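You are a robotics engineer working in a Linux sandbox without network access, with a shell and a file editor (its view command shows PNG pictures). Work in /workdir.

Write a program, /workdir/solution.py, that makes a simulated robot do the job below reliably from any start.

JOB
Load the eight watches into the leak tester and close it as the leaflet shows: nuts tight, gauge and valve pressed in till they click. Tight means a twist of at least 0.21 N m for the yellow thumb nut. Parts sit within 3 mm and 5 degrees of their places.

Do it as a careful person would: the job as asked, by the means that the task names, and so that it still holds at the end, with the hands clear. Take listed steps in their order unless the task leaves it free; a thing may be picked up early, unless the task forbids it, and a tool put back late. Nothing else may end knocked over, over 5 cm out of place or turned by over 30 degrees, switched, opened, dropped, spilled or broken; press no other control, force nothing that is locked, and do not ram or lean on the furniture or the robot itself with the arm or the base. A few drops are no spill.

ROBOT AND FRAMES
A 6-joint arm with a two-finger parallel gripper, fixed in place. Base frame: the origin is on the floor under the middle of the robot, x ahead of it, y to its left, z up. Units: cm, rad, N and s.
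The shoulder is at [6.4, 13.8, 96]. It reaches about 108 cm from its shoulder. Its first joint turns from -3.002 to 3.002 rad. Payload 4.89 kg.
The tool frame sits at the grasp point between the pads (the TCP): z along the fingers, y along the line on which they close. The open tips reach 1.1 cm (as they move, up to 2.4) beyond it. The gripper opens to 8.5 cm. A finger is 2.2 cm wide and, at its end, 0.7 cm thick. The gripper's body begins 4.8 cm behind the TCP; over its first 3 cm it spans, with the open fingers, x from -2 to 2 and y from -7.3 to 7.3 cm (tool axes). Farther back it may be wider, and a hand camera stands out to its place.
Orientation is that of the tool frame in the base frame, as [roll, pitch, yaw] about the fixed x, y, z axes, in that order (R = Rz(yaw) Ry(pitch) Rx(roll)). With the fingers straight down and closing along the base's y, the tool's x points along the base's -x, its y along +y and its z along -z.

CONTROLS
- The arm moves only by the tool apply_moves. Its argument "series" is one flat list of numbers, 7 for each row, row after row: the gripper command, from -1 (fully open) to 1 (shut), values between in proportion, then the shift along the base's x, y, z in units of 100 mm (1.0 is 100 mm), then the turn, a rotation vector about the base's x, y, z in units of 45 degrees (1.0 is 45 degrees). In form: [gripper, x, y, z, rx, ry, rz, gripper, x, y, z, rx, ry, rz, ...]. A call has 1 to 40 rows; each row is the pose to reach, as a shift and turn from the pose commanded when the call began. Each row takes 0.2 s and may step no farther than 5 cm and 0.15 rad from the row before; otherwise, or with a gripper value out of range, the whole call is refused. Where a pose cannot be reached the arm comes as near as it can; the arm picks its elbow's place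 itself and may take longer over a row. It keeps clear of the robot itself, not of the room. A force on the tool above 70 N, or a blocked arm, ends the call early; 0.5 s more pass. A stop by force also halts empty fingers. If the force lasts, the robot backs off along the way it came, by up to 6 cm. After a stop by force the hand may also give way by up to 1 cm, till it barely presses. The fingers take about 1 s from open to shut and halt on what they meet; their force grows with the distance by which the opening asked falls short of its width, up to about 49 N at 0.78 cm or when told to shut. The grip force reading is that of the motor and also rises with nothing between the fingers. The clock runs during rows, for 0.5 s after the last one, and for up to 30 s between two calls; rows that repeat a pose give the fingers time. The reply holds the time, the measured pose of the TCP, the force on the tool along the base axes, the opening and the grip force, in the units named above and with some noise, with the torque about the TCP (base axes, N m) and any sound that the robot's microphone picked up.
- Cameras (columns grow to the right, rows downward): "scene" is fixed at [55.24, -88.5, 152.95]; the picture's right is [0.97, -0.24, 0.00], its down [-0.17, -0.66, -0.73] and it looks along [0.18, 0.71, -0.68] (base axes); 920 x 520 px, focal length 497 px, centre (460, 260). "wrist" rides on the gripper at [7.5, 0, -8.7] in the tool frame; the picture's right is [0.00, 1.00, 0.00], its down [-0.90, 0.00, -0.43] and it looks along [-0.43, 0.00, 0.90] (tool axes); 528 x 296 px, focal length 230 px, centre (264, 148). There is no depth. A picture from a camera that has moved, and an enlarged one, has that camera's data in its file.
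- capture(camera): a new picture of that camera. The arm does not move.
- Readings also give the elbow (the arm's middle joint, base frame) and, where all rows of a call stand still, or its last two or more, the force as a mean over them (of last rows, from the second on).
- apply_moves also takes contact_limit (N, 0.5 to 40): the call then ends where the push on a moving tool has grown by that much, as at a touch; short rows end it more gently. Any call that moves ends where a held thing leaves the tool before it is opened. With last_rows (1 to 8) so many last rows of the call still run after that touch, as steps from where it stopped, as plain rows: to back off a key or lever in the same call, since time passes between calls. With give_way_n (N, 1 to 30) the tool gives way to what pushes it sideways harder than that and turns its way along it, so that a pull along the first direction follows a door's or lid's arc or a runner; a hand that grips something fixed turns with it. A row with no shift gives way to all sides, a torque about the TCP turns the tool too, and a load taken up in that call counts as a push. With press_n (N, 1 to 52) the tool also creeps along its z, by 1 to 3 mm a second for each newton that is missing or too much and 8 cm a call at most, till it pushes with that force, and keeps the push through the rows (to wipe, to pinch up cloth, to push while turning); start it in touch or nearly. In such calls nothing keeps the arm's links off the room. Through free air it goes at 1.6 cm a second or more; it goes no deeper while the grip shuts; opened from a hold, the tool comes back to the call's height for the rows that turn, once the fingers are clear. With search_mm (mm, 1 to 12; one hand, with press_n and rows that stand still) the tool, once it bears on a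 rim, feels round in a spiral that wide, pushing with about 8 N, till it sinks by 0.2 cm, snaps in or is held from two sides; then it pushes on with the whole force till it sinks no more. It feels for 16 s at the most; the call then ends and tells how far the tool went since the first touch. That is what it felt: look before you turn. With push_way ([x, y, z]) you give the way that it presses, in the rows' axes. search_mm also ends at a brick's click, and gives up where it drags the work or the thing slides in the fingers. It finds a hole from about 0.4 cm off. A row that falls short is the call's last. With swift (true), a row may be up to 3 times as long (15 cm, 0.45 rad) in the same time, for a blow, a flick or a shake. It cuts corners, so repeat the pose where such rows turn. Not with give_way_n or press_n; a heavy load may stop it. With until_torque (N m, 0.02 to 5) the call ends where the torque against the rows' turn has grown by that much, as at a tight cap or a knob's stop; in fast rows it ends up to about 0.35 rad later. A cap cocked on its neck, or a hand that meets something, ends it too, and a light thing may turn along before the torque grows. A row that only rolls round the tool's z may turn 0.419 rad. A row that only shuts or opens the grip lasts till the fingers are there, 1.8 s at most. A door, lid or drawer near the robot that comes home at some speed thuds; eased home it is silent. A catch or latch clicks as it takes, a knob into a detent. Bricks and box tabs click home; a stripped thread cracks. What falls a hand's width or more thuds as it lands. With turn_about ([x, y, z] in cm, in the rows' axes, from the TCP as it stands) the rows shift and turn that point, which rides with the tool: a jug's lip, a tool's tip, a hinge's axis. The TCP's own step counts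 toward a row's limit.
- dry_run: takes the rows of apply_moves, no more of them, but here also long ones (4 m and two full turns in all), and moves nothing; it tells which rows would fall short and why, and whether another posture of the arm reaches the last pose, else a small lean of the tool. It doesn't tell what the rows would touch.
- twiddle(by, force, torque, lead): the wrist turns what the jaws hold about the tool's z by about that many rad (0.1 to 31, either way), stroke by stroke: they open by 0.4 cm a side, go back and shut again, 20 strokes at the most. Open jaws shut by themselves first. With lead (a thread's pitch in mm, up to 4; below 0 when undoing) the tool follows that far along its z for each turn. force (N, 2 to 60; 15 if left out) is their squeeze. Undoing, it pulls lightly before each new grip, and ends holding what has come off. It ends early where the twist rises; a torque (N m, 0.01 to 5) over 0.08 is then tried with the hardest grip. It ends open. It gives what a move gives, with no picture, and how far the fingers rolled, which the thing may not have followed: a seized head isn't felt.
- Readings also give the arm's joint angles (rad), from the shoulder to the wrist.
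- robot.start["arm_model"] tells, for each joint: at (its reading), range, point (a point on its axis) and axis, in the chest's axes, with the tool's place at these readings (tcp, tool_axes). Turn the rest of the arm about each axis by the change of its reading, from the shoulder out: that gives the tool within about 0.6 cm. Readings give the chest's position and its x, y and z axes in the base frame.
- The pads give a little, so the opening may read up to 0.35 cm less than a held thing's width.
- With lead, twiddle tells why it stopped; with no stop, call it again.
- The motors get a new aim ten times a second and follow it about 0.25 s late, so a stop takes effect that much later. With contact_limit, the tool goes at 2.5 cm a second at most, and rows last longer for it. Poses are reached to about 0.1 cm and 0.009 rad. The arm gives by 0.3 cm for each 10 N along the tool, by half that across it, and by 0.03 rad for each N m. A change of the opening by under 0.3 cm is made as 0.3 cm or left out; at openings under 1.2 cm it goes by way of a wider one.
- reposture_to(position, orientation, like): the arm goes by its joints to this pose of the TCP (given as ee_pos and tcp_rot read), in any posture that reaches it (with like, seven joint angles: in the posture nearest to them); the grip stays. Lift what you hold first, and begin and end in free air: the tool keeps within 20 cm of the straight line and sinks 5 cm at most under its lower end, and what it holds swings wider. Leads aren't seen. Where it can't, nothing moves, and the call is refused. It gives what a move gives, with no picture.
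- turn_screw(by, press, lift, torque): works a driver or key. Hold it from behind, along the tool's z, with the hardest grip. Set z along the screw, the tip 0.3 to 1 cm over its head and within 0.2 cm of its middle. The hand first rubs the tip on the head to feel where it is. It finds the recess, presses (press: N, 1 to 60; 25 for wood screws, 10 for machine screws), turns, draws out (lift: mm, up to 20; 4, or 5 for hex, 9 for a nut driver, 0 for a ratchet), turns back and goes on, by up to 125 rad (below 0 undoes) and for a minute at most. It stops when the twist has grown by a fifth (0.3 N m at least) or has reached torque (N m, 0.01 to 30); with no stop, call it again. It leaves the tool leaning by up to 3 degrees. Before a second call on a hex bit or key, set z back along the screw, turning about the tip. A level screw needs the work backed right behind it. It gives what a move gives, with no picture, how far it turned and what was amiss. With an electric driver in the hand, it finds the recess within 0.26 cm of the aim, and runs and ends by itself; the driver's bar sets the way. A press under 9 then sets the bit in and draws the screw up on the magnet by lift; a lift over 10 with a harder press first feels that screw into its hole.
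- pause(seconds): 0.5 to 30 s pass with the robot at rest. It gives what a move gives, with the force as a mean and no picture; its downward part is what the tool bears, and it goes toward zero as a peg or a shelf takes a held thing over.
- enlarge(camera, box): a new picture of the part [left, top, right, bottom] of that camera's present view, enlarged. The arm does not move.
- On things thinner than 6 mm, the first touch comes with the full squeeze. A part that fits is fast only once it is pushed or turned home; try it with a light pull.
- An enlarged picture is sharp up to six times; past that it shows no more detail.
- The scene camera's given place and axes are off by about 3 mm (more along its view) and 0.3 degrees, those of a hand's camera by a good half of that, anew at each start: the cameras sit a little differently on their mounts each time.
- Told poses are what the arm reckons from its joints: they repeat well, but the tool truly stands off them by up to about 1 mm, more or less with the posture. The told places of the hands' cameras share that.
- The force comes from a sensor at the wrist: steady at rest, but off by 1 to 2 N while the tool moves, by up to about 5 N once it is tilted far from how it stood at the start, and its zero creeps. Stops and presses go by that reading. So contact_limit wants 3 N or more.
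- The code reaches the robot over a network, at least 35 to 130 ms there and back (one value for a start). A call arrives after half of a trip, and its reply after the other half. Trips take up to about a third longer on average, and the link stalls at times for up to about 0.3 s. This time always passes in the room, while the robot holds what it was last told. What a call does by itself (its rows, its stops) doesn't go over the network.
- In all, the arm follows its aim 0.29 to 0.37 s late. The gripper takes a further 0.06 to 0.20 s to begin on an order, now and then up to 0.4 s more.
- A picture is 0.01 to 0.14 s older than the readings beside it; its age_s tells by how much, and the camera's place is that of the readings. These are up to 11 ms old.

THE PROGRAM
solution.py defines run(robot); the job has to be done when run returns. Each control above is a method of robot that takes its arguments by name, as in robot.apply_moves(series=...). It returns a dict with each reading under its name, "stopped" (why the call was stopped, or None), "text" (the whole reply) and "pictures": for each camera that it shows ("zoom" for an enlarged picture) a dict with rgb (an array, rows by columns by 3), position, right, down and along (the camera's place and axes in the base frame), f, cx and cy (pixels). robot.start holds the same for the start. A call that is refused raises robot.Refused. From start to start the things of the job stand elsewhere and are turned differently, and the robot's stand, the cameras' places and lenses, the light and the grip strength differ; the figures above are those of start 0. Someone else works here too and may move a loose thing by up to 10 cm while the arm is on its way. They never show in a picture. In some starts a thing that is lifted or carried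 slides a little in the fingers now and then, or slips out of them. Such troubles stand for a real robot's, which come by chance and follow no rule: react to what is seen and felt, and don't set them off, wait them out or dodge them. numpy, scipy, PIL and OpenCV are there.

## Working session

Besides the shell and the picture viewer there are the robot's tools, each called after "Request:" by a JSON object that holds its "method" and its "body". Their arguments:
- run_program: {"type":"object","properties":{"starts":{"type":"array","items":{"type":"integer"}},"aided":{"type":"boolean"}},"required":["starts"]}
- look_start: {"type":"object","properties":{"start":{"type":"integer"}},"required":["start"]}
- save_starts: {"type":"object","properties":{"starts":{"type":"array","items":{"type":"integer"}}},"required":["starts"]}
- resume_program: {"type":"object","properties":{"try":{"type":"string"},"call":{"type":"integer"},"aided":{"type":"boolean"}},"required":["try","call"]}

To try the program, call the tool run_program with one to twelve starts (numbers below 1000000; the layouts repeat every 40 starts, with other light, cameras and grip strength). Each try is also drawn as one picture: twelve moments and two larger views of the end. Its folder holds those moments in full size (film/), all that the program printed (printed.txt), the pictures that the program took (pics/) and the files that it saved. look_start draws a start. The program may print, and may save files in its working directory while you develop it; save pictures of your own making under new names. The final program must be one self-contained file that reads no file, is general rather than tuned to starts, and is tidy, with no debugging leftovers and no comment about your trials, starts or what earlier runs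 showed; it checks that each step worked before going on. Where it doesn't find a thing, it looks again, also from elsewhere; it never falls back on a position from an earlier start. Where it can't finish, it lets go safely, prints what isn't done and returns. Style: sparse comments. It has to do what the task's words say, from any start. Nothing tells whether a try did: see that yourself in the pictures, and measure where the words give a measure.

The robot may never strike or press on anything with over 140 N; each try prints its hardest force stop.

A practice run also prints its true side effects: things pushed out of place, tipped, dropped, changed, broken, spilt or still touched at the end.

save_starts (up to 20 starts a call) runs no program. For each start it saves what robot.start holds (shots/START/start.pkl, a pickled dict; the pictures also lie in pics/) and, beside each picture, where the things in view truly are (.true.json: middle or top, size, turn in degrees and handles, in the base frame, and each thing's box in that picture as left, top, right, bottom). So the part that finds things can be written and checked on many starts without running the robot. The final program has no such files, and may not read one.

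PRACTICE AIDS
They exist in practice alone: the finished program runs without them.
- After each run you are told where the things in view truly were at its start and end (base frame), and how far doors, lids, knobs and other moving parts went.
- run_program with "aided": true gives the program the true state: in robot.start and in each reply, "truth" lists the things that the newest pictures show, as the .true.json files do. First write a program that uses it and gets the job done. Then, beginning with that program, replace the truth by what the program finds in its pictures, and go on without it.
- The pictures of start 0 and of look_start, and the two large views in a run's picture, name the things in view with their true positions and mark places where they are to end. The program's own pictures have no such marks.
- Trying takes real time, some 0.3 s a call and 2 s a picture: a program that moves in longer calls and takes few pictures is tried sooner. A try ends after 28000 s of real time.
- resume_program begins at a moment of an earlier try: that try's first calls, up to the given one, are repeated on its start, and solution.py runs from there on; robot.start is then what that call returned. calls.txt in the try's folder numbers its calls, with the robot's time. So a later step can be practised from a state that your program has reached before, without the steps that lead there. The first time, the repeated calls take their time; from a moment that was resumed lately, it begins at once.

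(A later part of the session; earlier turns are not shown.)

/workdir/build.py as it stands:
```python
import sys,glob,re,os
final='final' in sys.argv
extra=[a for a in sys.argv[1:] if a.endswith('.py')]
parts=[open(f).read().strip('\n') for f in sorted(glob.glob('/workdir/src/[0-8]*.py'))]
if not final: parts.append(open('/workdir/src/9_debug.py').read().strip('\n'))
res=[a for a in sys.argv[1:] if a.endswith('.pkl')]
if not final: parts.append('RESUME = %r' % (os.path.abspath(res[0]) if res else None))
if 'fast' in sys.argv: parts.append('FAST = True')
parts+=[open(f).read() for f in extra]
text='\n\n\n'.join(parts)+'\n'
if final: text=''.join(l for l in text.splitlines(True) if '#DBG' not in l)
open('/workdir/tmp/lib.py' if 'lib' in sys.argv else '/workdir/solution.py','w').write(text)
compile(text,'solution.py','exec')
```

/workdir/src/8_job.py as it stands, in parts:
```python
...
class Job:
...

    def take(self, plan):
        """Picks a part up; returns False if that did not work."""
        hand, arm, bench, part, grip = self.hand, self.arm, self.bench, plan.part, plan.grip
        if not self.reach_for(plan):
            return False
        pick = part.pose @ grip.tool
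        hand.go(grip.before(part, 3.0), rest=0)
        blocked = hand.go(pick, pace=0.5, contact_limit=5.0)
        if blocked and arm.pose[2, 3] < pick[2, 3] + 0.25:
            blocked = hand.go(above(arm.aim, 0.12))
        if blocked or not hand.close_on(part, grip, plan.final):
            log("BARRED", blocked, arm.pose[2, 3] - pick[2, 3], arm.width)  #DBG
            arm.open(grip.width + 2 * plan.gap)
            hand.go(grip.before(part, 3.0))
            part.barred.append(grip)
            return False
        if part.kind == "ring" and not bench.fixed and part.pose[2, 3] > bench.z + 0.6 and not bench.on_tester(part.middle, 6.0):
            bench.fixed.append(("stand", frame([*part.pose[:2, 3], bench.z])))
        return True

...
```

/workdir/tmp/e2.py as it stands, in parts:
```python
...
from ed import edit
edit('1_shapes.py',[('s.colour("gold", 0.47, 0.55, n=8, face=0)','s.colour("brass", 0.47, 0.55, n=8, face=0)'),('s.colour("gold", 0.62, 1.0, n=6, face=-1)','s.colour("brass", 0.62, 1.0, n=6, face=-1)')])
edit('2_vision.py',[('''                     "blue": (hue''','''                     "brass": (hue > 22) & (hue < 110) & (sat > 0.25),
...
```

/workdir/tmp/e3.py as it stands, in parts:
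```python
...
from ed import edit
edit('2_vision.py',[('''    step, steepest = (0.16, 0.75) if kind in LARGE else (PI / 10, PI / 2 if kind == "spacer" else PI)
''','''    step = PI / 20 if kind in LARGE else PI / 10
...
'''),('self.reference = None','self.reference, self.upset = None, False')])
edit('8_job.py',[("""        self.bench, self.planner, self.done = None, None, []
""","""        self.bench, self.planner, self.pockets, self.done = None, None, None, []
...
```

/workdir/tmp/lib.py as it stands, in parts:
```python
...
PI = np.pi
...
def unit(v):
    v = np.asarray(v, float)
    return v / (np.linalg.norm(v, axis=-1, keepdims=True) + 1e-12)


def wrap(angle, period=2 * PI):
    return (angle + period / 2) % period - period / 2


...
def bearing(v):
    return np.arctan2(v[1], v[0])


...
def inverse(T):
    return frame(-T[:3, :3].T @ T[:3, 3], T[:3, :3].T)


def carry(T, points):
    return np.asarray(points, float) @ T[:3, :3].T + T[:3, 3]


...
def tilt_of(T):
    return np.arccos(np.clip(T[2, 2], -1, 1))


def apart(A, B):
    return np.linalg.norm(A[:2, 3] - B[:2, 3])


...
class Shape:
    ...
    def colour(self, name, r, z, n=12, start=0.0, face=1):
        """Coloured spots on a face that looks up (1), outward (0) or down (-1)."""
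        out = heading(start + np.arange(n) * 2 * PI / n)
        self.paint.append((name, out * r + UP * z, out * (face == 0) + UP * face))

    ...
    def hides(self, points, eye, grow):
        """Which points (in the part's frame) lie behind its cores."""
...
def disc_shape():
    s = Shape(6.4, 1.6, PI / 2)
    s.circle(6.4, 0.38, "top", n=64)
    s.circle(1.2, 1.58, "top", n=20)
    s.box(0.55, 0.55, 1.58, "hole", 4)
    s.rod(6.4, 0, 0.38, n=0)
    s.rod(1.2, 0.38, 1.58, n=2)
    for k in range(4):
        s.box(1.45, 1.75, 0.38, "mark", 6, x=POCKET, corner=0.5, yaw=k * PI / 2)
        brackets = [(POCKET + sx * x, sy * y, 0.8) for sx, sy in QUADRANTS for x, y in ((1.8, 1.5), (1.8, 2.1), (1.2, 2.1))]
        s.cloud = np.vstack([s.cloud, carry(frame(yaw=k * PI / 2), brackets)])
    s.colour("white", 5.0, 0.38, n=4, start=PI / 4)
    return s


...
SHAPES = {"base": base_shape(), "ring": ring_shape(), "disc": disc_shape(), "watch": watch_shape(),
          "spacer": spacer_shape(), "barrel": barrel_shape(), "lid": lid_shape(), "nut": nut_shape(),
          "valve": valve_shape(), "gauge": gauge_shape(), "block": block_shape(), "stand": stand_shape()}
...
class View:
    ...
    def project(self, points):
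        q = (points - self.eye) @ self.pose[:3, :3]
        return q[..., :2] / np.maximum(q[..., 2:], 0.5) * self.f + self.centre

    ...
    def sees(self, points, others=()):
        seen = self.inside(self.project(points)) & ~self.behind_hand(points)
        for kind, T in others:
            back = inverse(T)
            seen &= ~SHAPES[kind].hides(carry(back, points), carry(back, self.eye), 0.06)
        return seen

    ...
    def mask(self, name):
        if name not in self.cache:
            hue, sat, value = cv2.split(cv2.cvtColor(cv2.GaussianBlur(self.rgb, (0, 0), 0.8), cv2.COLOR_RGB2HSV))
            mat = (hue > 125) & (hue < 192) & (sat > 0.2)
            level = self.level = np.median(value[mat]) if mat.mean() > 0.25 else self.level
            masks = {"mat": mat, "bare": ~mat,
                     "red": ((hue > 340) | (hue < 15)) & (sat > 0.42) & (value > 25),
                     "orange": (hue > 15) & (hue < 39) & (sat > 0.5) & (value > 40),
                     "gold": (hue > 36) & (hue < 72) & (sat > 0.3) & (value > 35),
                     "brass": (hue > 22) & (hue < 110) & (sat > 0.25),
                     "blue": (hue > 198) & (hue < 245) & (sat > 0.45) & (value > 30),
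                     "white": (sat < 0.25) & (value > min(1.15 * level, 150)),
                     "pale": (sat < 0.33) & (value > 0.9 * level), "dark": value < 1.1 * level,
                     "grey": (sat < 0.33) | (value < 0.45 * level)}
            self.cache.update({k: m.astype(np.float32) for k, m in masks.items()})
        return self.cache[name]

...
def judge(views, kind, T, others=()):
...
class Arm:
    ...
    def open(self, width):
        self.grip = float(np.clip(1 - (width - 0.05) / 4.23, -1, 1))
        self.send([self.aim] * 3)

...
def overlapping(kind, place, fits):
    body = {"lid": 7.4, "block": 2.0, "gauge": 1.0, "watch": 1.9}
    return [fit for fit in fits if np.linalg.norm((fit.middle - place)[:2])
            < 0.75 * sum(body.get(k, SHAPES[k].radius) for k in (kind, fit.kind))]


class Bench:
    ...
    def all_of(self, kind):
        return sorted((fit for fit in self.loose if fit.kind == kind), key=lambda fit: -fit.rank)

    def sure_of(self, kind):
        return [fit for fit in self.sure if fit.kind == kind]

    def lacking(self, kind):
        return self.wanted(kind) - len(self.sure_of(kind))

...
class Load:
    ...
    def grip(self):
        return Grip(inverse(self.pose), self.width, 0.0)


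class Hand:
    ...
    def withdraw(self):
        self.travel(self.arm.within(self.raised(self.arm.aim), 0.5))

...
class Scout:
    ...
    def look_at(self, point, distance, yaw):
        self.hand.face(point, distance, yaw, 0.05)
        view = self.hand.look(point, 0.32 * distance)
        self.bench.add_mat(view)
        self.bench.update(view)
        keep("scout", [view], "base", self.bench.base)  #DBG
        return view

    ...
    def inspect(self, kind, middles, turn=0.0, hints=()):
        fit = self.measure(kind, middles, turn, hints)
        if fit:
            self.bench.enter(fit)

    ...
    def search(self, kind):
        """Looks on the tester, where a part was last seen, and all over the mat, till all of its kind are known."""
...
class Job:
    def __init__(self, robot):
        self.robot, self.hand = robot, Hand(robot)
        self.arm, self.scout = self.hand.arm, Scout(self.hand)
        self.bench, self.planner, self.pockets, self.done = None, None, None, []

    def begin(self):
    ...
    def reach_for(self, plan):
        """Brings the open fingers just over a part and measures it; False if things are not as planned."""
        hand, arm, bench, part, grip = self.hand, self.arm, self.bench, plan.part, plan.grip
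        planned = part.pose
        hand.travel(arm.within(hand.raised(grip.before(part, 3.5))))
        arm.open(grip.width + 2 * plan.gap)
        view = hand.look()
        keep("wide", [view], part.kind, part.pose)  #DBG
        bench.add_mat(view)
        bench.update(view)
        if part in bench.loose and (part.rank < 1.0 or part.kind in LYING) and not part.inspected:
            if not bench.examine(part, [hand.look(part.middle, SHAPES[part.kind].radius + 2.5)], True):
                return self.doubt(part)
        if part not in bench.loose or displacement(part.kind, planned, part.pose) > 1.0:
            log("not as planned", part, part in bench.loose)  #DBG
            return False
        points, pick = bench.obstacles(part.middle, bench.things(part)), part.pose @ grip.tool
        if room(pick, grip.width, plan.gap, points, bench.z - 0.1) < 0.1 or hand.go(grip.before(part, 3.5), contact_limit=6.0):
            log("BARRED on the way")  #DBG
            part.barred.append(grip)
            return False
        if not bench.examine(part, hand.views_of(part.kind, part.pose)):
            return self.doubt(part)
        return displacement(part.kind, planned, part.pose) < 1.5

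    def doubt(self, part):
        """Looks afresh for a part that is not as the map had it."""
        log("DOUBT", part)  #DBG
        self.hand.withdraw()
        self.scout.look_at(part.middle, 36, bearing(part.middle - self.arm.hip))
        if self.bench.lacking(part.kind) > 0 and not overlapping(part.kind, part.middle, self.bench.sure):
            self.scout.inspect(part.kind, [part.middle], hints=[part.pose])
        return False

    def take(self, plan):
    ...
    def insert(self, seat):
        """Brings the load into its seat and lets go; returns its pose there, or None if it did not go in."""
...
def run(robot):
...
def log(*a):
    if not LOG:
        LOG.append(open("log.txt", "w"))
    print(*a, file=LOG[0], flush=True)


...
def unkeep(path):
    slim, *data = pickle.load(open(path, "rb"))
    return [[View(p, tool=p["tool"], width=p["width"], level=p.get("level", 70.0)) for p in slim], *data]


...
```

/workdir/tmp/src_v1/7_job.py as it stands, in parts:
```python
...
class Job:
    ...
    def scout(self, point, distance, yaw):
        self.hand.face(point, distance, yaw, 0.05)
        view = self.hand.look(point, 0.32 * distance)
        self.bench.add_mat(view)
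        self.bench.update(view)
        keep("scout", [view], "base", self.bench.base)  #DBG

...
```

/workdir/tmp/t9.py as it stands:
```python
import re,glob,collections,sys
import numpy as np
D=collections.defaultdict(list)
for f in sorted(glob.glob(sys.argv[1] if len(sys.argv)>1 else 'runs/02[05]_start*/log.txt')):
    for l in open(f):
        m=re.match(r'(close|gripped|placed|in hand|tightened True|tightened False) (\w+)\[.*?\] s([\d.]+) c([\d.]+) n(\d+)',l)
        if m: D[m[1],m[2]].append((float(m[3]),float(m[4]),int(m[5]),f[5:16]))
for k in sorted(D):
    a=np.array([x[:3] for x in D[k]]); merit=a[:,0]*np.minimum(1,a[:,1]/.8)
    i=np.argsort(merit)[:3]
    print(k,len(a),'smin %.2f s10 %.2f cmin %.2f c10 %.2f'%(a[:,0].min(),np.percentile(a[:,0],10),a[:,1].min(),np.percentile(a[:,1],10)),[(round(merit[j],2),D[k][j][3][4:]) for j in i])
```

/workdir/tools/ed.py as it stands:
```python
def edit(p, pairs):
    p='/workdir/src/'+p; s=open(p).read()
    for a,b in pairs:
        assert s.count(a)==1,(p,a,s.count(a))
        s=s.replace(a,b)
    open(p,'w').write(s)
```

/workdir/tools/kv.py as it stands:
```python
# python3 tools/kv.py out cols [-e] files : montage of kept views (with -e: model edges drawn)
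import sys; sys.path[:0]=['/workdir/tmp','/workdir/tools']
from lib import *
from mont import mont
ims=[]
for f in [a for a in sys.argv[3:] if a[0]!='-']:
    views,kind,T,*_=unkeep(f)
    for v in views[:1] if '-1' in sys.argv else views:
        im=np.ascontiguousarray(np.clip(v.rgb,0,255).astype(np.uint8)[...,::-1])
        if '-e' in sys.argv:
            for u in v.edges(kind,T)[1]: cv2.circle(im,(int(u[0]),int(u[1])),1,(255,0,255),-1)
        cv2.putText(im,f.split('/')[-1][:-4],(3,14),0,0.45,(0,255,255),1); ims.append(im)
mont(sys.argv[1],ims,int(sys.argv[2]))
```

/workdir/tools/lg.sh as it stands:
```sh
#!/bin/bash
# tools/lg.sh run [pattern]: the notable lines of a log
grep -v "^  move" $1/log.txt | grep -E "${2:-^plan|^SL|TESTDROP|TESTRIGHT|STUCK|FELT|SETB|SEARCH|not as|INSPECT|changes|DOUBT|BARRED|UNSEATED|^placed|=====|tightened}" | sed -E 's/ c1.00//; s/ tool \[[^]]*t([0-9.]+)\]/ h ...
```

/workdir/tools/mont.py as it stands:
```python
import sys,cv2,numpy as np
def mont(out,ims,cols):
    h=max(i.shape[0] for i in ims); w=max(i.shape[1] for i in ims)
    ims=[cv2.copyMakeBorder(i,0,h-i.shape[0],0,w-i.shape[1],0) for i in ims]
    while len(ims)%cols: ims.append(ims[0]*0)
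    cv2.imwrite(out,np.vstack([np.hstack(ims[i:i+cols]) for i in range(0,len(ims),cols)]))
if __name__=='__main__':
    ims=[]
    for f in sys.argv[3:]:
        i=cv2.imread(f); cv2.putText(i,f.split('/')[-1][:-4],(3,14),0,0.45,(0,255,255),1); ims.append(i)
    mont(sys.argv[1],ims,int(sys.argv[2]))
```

```bash
cd /workdir && cat > tmp/t10.py <<'EOF'
import sys,glob,collections,re; sys.path[:0]=['/workdir/tmp','/workdir/tools']
from lib import *
D=collections.defaultdict(lambda: collections.defaultdict(list))
for f in sorted(glob.glob('runs/0[12]*_start*/k*_close_*.pkl')+glob.glob('runs/0[12]*_start*/k*_placed_*.pkl')):
    try: views,kind,T,*_=unkeep(f)
    except Exception as e: continue
    v=views[0]
    if judge([v],kind,T).support<0.7: continue
    st=int(re.search(r'start(\d+)',f)[1])
    hsv=cv2.cvtColor(cv2.GaussianBlur(v.rgb,(0,0),0.8),cv2.COLOR_RGB2HSV)
    eye=carry(inverse(T),v.eye); shape=SHAPES[kind]
    v.mask('mat')
    for k,(name,P,face) in enumerate(shape.paint):
        P=carry(T,P[((unit(eye-P)*face).sum(1)>0.3)&~shape.hides(P,eye,-0.04)]); P=P[v.sees(P)]
        if len(P):
            uv=v.project(P).astype(int); s=hsv[uv[:,1],uv[:,0]].copy()
            if name=='red': s[:,0]=(s[:,0]+180)%360-180
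            D[kind,name,k][st].append(np.append(np.median(s,0),np.median(s[:,2])/v.level))
for k in sorted(D):
    A=np.array([(st,*x) for st in D[k] for x in D[k][st]])
    def ext(c):
        i,j=A[:,c].argmin(),A[:,c].argmax()
        return "%.2f(%d)..%.2f..%.2f(%d)"%(A[i,c],A[i,0],np.median(A[:,c]),A[j,c],A[j,0])
    print(k,len(D[k]),len(A),'H',ext(1),'S',ext(2),'V',ext(3),'V/l',ext(4))
EOF
time python3 tmp/t10.py
```

```text
('disc', 'white', 0) 31 147 H 30.16(47)..44.04..142.33(9) S 0.01(9)..0.11..0.25(54) V 138.76(2)..205.33..255.00(3) V/l 1.81(11)..2.31..3.37(4)
('gauge', 'brass', 1) 4 10 H 39.58(59)..54.67..200.53(13) S 0.35(13)..0.81..0.89(59) V 21.23(13)..50.67..110.41(59) V/l 0.30(13)..0.68..1.21(59)
('gauge', 'brass', 2) 1 1 H 41.63(59)..41.63..41.63(59) S 0.80(59)..0.80..0.80(59) V 113.77(59)..113.77..113.77(59) V/l 1.55(59)..1.55..1.55(59)
('gauge', 'grey', 0) 20 43 H 31.73(46)..54.57..190.43(45) S 0.02(0)..0.05..0.15(3) V 114.41(13)..178.90..255.00(3) V/l 1.48(13)..2.30..2.83(3)
('lid', 'blue', 0) 24 35 H 211.70(51)..212.82..213.89(47) S 0.68(4)..0.74..0.80(50) V 101.94(50)..140.48..221.93(53) V/l 1.25(41)..1.51..1.80(7)
('lid', 'blue', 1) 24 35 H 204.74(53)..212.56..213.66(47) S 0.57(53)..0.70..0.79(50) V 109.74(50)..170.95..227.70(53) V/l 1.34(41)..1.70..2.09(59)
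('nut', 'gold', 0) 22 105 H 44.57(6)..48.38..50.67(45) S 0.67(53)..0.83..0.90(42) V 103.11(14)..182.61..251.74(51) V/l 1.41(42)..2.51..3.13(5)
('nut', 'gold', 1) 1 9 H 49.65(6)..49.81..50.07(6) S 0.91(6)..0.91..0.92(6) V 158.62(6)..173.63..179.62(6) V/l 1.80(6)..1.84..1.87(6)
('nut', 'gold', 2) 22 112 H 45.94(6)..51.09..56.44(45) S 0.45(6)..0.89..0.94(46) V 109.11(2)..162.80..249.38(6) V/l 1.52(13)..2.12..3.70(5)
('ring', 'red', 0) 33 53 H 3.05(5)..4.02..5.82(17) S 0.74(9)..0.78..0.85(54) V 120.92(2)..166.61..222.38(3) V/l 1.35(19)..1.63..2.46(0)
('spacer', 'orange', 0) 30 101 H 23.70(0)..26.72..29.38(45) S 0.75(47)..0.83..0.90(50) V 111.13(0)..182.82..255.00(3) V/l 1.19(0)..2.25..2.95(3)
('spacer', 'orange', 1) 30 99 H 21.54(0)..27.80..31.62(3) S 0.60(9)..0.87..0.92(53) V 27.00(42)..147.47..255.00(3) V/l 0.55(42)..1.75..3.32(3)
('valve', 'red', 0) 18 45 H 1.50(46)..2.58..3.59(41) S 0.63(51)..0.82..0.87(50) V 97.32(13)..147.15..227.50(3) V/l 1.02(13)..1.79..2.69(50)
('valve', 'red', 1) 11 15 H 1.52(50)..2.44..3.96(46) S 0.52(52)..0.83..0.92(46) V 57.31(46)..147.41..207.49(53) V/l 0.79(46)..1.63..2.12(50)
('watch', 'dark', 1) 30 650 H 12.03(47)..179.71..336.91(9) S 0.01(1)..0.05..0.72(11) V 5.36(9)..38.71..130.49(1) V/l 0.06(8)..0.41..1.94(1)
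('watch', 'grey', 0) 30 650 H 12.10(47)..177.79..335.77(47) S 0.01(1)..0.05..0.73(11) V 5.16(0)..38.75..130.82(1) V/l 0.06(0)..0.41..1.94(1)
('watch', 'pale', 2) 2 18 H 166.11(11)..198.60..238.09(11) S 0.01(11)..0.29..0.59(11) V 28.66(11)..57.48..183.17(11) V/l 0.27(11)..0.64..1.73(11)
real	0m35.026s
user	0m29.868s
sys	0m2.304s
```

```bash
cd /workdir && cat > tmp/t11.py <<'EOF'
import sys,glob,collections,re; sys.path[:0]=['/workdir/tmp','/workdir/tools']
from lib import *
R=[]
for f in sorted(glob.glob('runs/0[12]*_start*/k*_close_watch.pkl')+glob.glob('runs/0[12]*_start*/k*_placed_watch.pkl')):
    views,kind,T,*_=unkeep(f)
    fit=judge(views,kind,T)
    if fit.support>0.7 and tilt_of(T)<0.1: R.append((round(float(fit.colour),2),round(float(fit.support),2),f))
R.sort()
for r in R[:24]: print(r)
print(len(R))
import subprocess
subprocess.run(['python3','tools/kv.py','tmp/a.png','4','-1']+[r[2] for r in R[:12]])
EOF
python3 tmp/t11.py
```

```text
(0.33, 0.72, 'runs/014_start1/k087_close_watch.pkl')
(0.33, 0.76, 'runs/015_start17/k085_close_watch.pkl')
(0.78, 0.72, 'runs/025_start45/k038_placed_watch.pkl')
(0.78, 0.73, 'runs/021_start44/k030_close_watch.pkl')
(0.78, 0.8, 'runs/015_start11/k029_placed_watch.pkl')
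(0.78, 0.82, 'runs/025_start46/k060_close_watch.pkl')
(0.78, 0.83, 'runs/016_start6/k034_placed_watch.pkl')
(0.78, 0.85, 'runs/014_start3/k028_placed_watch.pkl')
(0.78, 0.85, 'runs/021_start44/k044_placed_watch.pkl')
(0.78, 0.85, 'runs/025_start52/k054_close_watch.pkl')
(0.78, 0.86, 'runs/015_start7/k029_placed_watch.pkl')
(0.78, 0.87, 'runs/025_start46/k024_close_watch.pkl')
(0.78, 0.88, 'runs/019_start0/k070_close_watch.pkl')
(0.78, 0.88, 'runs/025_start46/k072_close_watch.pkl')
(0.78, 0.89, 'runs/018_start0/k040_placed_watch.pkl')
(0.78, 0.89, 'runs/025_start53/k036_close_watch.pkl')
(0.78, 0.9, 'runs/025_start43/k056_close_watch.pkl')
(0.79, 0.96, 'runs/025_start45/k040_close_watch.pkl')
(0.8, 0.94, 'runs/017_start0/k038_placed_watch.pkl')
(0.81, 0.95, 'runs/014_start2/k028_placed_watch.pkl')
(0.81, 0.95, 'runs/014_start4/k025_close_watch.pkl')
(0.82, 0.85, 'runs/020_start57/k029_placed_watch.pkl')
(0.82, 0.86, 'runs/020_start41/k029_placed_watch.pkl')
(0.82, 0.86, 'runs/020_start59/k054_close_watch.pkl')
634
```

View /workdir/tmp/a.png

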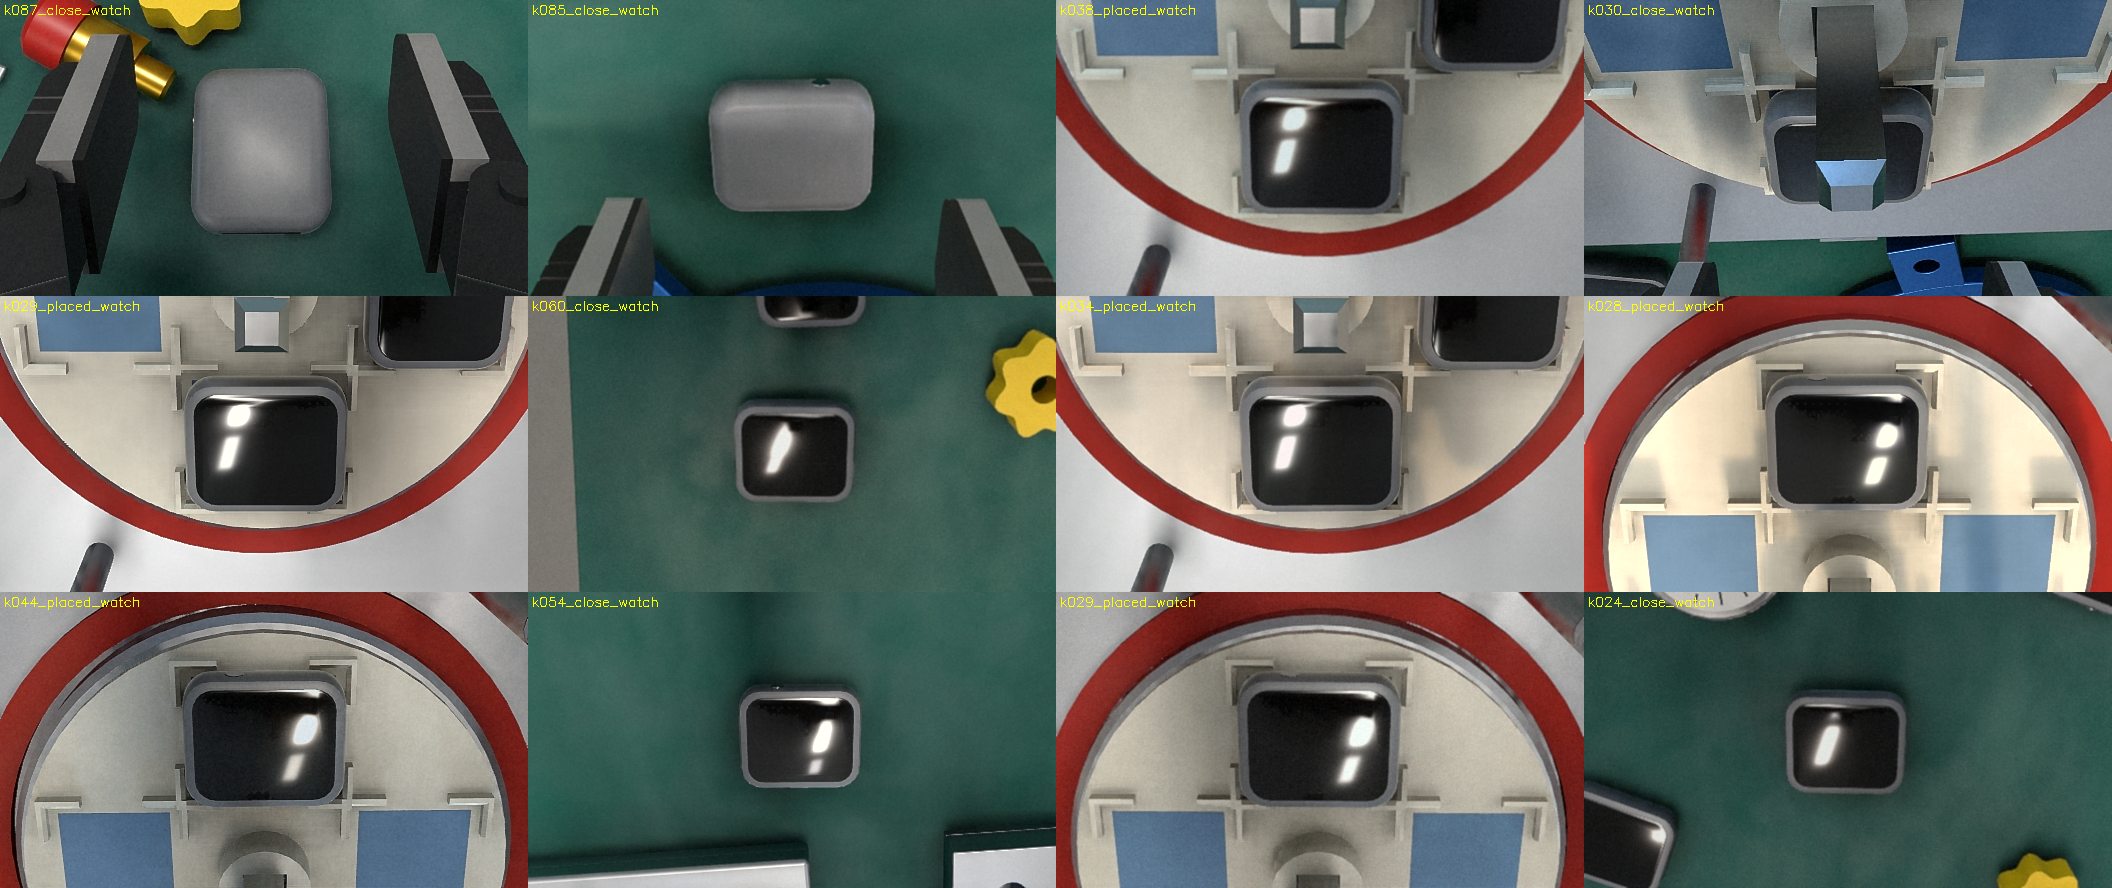

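```bash
cd /workdir && cp -r src tmp/src_v4 && python3 - <<'EOF'
import sys; sys.path.insert(0,'/workdir/tools')
from ed import edit
edit('1_shapes.py',[('''    s.colour("white", 5.0, 0.38, n=4, start=PI / 4)
''','''    for r in (4.4, 5.6):
        s.colour("cream", r, 0.38, n=4, start=PI / 4)
''')])
edit('2_vision.py',[('''                     "white": (sat < 0.25) & (value > min(1.15 * level, 150)),
''','''                     "white": (sat < 0.25) & (value > min(1.15 * level, 150)),
                     "cream": ~mat & (sat < 0.45) & (value > min(level, 130)),
''')])
edit('8_job.py',[('''        self.bench, self.planner, self.pockets, self.done = None, None, None, []
''','''        self.bench, self.planner, self.pockets = None, None, None
        self.done, self.doubted = [], []
'''),
('''                return self.doubt(part)
        if part not in bench.loose''','''                return self.doubt(part, grip)
        if part not in bench.loose'''),
('''            return self.doubt(part)
        return displacement''','''            return self.doubt(part, grip)
        return displacement'''),
('''    def doubt(self, part):
        """Looks afresh for a part that is not as the map had it."""
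        log("DOUBT", part)  #DBG
        self.hand.withdraw()
        self.scout.look_at(part.middle, 36, bearing(part.middle - self.arm.hip))
        if self.bench.lacking(part.kind) > 0 and not overlapping(part.kind, part.middle, self.bench.sure):
            self.scout.inspect(part.kind, [part.middle], hints=[part.pose])
        return False
''','''    def doubt(self, part, grip):
        """Looks afresh for a part that is not as the map had it; more warily each time that happens at one place."""
        log("DOUBT", part)  #DBG
        bench, kind = self.bench, part.kind
        times = sum(other.kind == kind and apart(other.pose, part.pose) < 1.0 for other in self.doubted)
        self.doubted.append(part)
        self.hand.withdraw()
        if times % 2:
            self.scout.inspect(kind, [part.middle], 0.4 * times, [part.pose])
        if not overlapping(kind, part.middle, bench.sure_of(kind)):
            self.scout.look_at(part.middle, 36, bearing(part.middle - self.arm.hip) + 0.7 * wrap(times, 5))
        if not times % 2 and bench.lacking(kind) > 0 and not overlapping(kind, part.middle, bench.sure):
            self.scout.inspect(kind, [part.middle], 0.4 * times, [part.pose])
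        for again in overlapping(kind, part.middle, bench.all_of(kind)) if times > 1 else []:
            again.barred = part.barred + [grip]
        return False
''')])
EOF
python3 build.py lib; python3 - <<'EOF'
import sys,glob; sys.path[:0]=['/workdir/tmp','/workdir/tools']
from lib import *
R=[]
for f in sorted(glob.glob('runs/0[12]*_start*/k*_close_disc.pkl')+glob.glob('runs/0[12]*_start*/k*_placed_disc.pkl')+glob.glob('runs/0[12]*_start*/k*_wide_disc.pkl')+glob.glob('runs/0[12]*_start*/k*_grip_disc.pkl')):
    views,kind,T,*_=unkeep(f)
    fit=judge(views,kind,T)
    if fit.support>0.7: R.append((round(float(fit.colour),2),round(float(fit.support),2),f))
R.sort(); print(len(R),R[:8])
EOF
```

```text
334 [(0.75, 0.98, 'runs/021_start50/k090_grip_disc.pkl'), (1.0, 0.72, 'runs/014_start1/k061_placed_disc.pkl'), (1.0, 0.72, 'runs/014_start2/k052_placed_disc.pkl'), (1.0, 0.72, 'runs/015_start9/k065_wide_disc.pkl'), (1.0, 0.72, 'runs/018_start11/k017_placed_disc.pkl'), (1.0, 0.73, 'runs/016_start12/k017_placed_disc.pkl'), (1.0, 0.73, 'runs/016_start9/k014_wide_disc.pkl'), (1.0, 0.74, 'runs/018_start3/k018_placed_disc.pkl')]
```

```bash
cd /workdir && python3 - <<'EOF'
import sys,re; sys.path.insert(0,'/workdir/tools')
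s=open('src/8_job.py').read()
a=s.index('    def doubt(self'); b=s.index('    def take(self')
s=s[:a]+'''    def doubt(self, part, grip):
        """Looks afresh for a part that is not as the map had it; if that recurs, from other sides and for another grip."""
        log("DOUBT", part)  #DBG
        bench, kind = self.bench, part.kind
        times = len(overlapping(kind, part.middle, self.doubted))
        self.doubted.append(part)
        self.hand.withdraw()
        if times % 2 == 0:
            self.scout.look_at(part.middle, 36, bearing(part.middle - self.arm.hip))
        if bench.lacking(kind) > 0 and not overlapping(kind, part.middle, bench.sure):
            self.scout.inspect(kind, [part.middle], 0.4 * times, [part.pose])
        for again in overlapping(kind, part.middle, bench.all_of(kind)) if times > 1 else []:
            again.barred = part.barred + [grip]
        return False

'''+s[b:]
open('src/8_job.py','w').write(s)
EOF
python3 build.py; tools/lg.sh runs/025_start53 | sed -n '/===== valve/,$p'; tools/lg.sh runs/025_start45 | sed -n '/===== valve/,$p'; grep -v "  move" runs/025_start45/log.txt | sed -n '/===== gauge/,$p' | cut -c1-200
```

```text
===== valve call 466 time 1366.2 cpu 44
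plan valve[64.14 -35.44 74.61 y-21.3 t83.3] s0.69 n120 final hand139.9 cost 1.67 0.8 to0.0
placed valve[66.29 -27.08 75.99 y-29.9 t0.5] s0.94 n90 [0.08 -0.01 -0.02 y0.0 t0.5]
===== gauge call 487 time 1404.7 cpu 45
plan gauge[82.75 -29.97 74.46 y-62.8 t47.1] s0.71 n139 final hand162.8 cost 2.82 0.25 to0.0
BARRED on the way
plan gauge[82.79 -29.79 74.39 y-61.8 t47.6] s0.71 n139 RELAY hand180.0 cost 0.61 0.8 to47.8
SEARCH gauge 1
changes [[81.9, -29.9, 77.0], [85.1, -30.2, 77.0]]
INSPECT [ 81.8 -29.6  77.7] 5 gauge[80.94 -29.40 76.01 y8.1 t51.1] s0.19 c0.80 n334 TRUTH []
INSPECT [ 84.9 -29.9  77.8] 1 gauge[83.52 -28.24 75.12 y0.0 t55.6] s0.13 c0.80 n328 TRUTH []
plan gauge[81.34 -36.89 74.31 y-62.2 t47.3] s0.71 c0.97 n137 final hand168.5 cost 1.27 0.8 to0.0
placed gauge[76.03 -18.56 85.12 y-29.9 t0.1] s0.94 n124 [0.04 -0.03 0.01 y-0.0 t0.1]
===== valve call 528 time 1505.4 cpu 59
plan valve[71.81 -24.75 74.58 y-107.1 t83.1] s0.73 n120 final hand134.2 cost 1.68 0.8 to0.0
placed valve[71.28 -21.98 75.92 y-14.9 t1.2] s0.94 n90 [0.05 0.02 -0.03 y0.0 t1.2]
===== gauge call 550 time 1546.9 cpu 61
plan gauge[60.94 -40.23 73.96 y-0.0 t0.0] s0.60 n103 final hand180.0 cost 0.41 0.8 to0.0
not as planned gauge[60.94 -40.23 73.96 y-0.0 t0.0] s0.60 n103 False
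plan gauge[60.88 -40.52 74.18 y109.3 t46.5] s0.54 n123 final hand134.2 cost 0.93 0.8 to0.0
not as planned gauge[60.88 -40.52 74.18 y109.3 t46.5] s0.54 n123 False
plan gauge[60.86 -40.60 74.29 y107.5 t47.8] s0.89 n56 final hand134.2 cost 0.96 0.8 to0.0
placed gauge[81.02 -13.48 85.08 y-14.9 t0.1] s0.92 n122 [0.01 0.00 0.03 y-0.0 t0.1]
===== gauge call 550 time 1546.9 cpu 61

plan gauge[60.94 -40.23 73.96 y-0.0 t0.0] s0.60 c1.00 n103 final tool [60.94 -40.22 78.16 y120.0 t180.0] cost 0.41 0.8 goal [81.01 -13.48 85.05 y45.1 t0.0]
forget gauge[60.94 -40.23 73.96 y-0.0 t0.0] s0.60 c1.00 n103
not as planned gauge[60.94 -40.23 73.96 y-0.0 t0.0] s0.60 c1.00 n103 False

plan gauge[60.88 -40.52 74.18 y109.3 t46.5] s0.54 c1.00 n123 final tool [59.94 -37.84 77.10 y109.3 t134.2] cost 0.93 0.8 goal [81.01 -13.48 85.05 y165.1 t0.0]
not as planned gauge[60.88 -40.52 74.18 y109.3 t46.5] s0.54 c1.00 n123 False

plan gauge[60.86 -40.60 74.29 y107.5 t47.8] s0.89 c1.00 n56 final tool [59.98 -37.85 77.17 y-72.2 t134.2] cost 0.96 0.8 goal [81.01 -13.48 85.05 y-14.9 t0.0]
close gauge[60.96 -40.55 74.28 y111.3 t47.5] s0.84 c1.00 n124 was [60.86 -40.60 74.29 y107.5 t47.8]
close gauge[60.97 -40.54 74.22 y111.1 t47.5] s0.92 c1.00 n123 was [60.96 -40.55 74.28 y111.3 t47.5]
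closed 4.36 39.4
gripped gauge[60.91 -40.57 74.22 y110.4 t47.6] s0.96 c1.00 n110 free [0.00 0.00 -0.00 y-0.0 t0.0] in tool [-0.01 0.02 0.02 y0.8 t0.4]
in hand gauge[81.03 -13.49 87.28 y-14.7 t0.1] s0.87 c1.00 n110 same 0.86 of 0.96 change [0.00 -0.00 0.00 y0.0 t0.0] 
lowered [0.03 0.02 0.16 y-0.0 t0.2] [-0.1, -0.2, -0.6]
placed gauge[81.02 -13.48 85.08 y-14.9 t0.1] s0.92 c1.00 n122 [0.01 0.00 0.03 y-0.0 t0.1]
```

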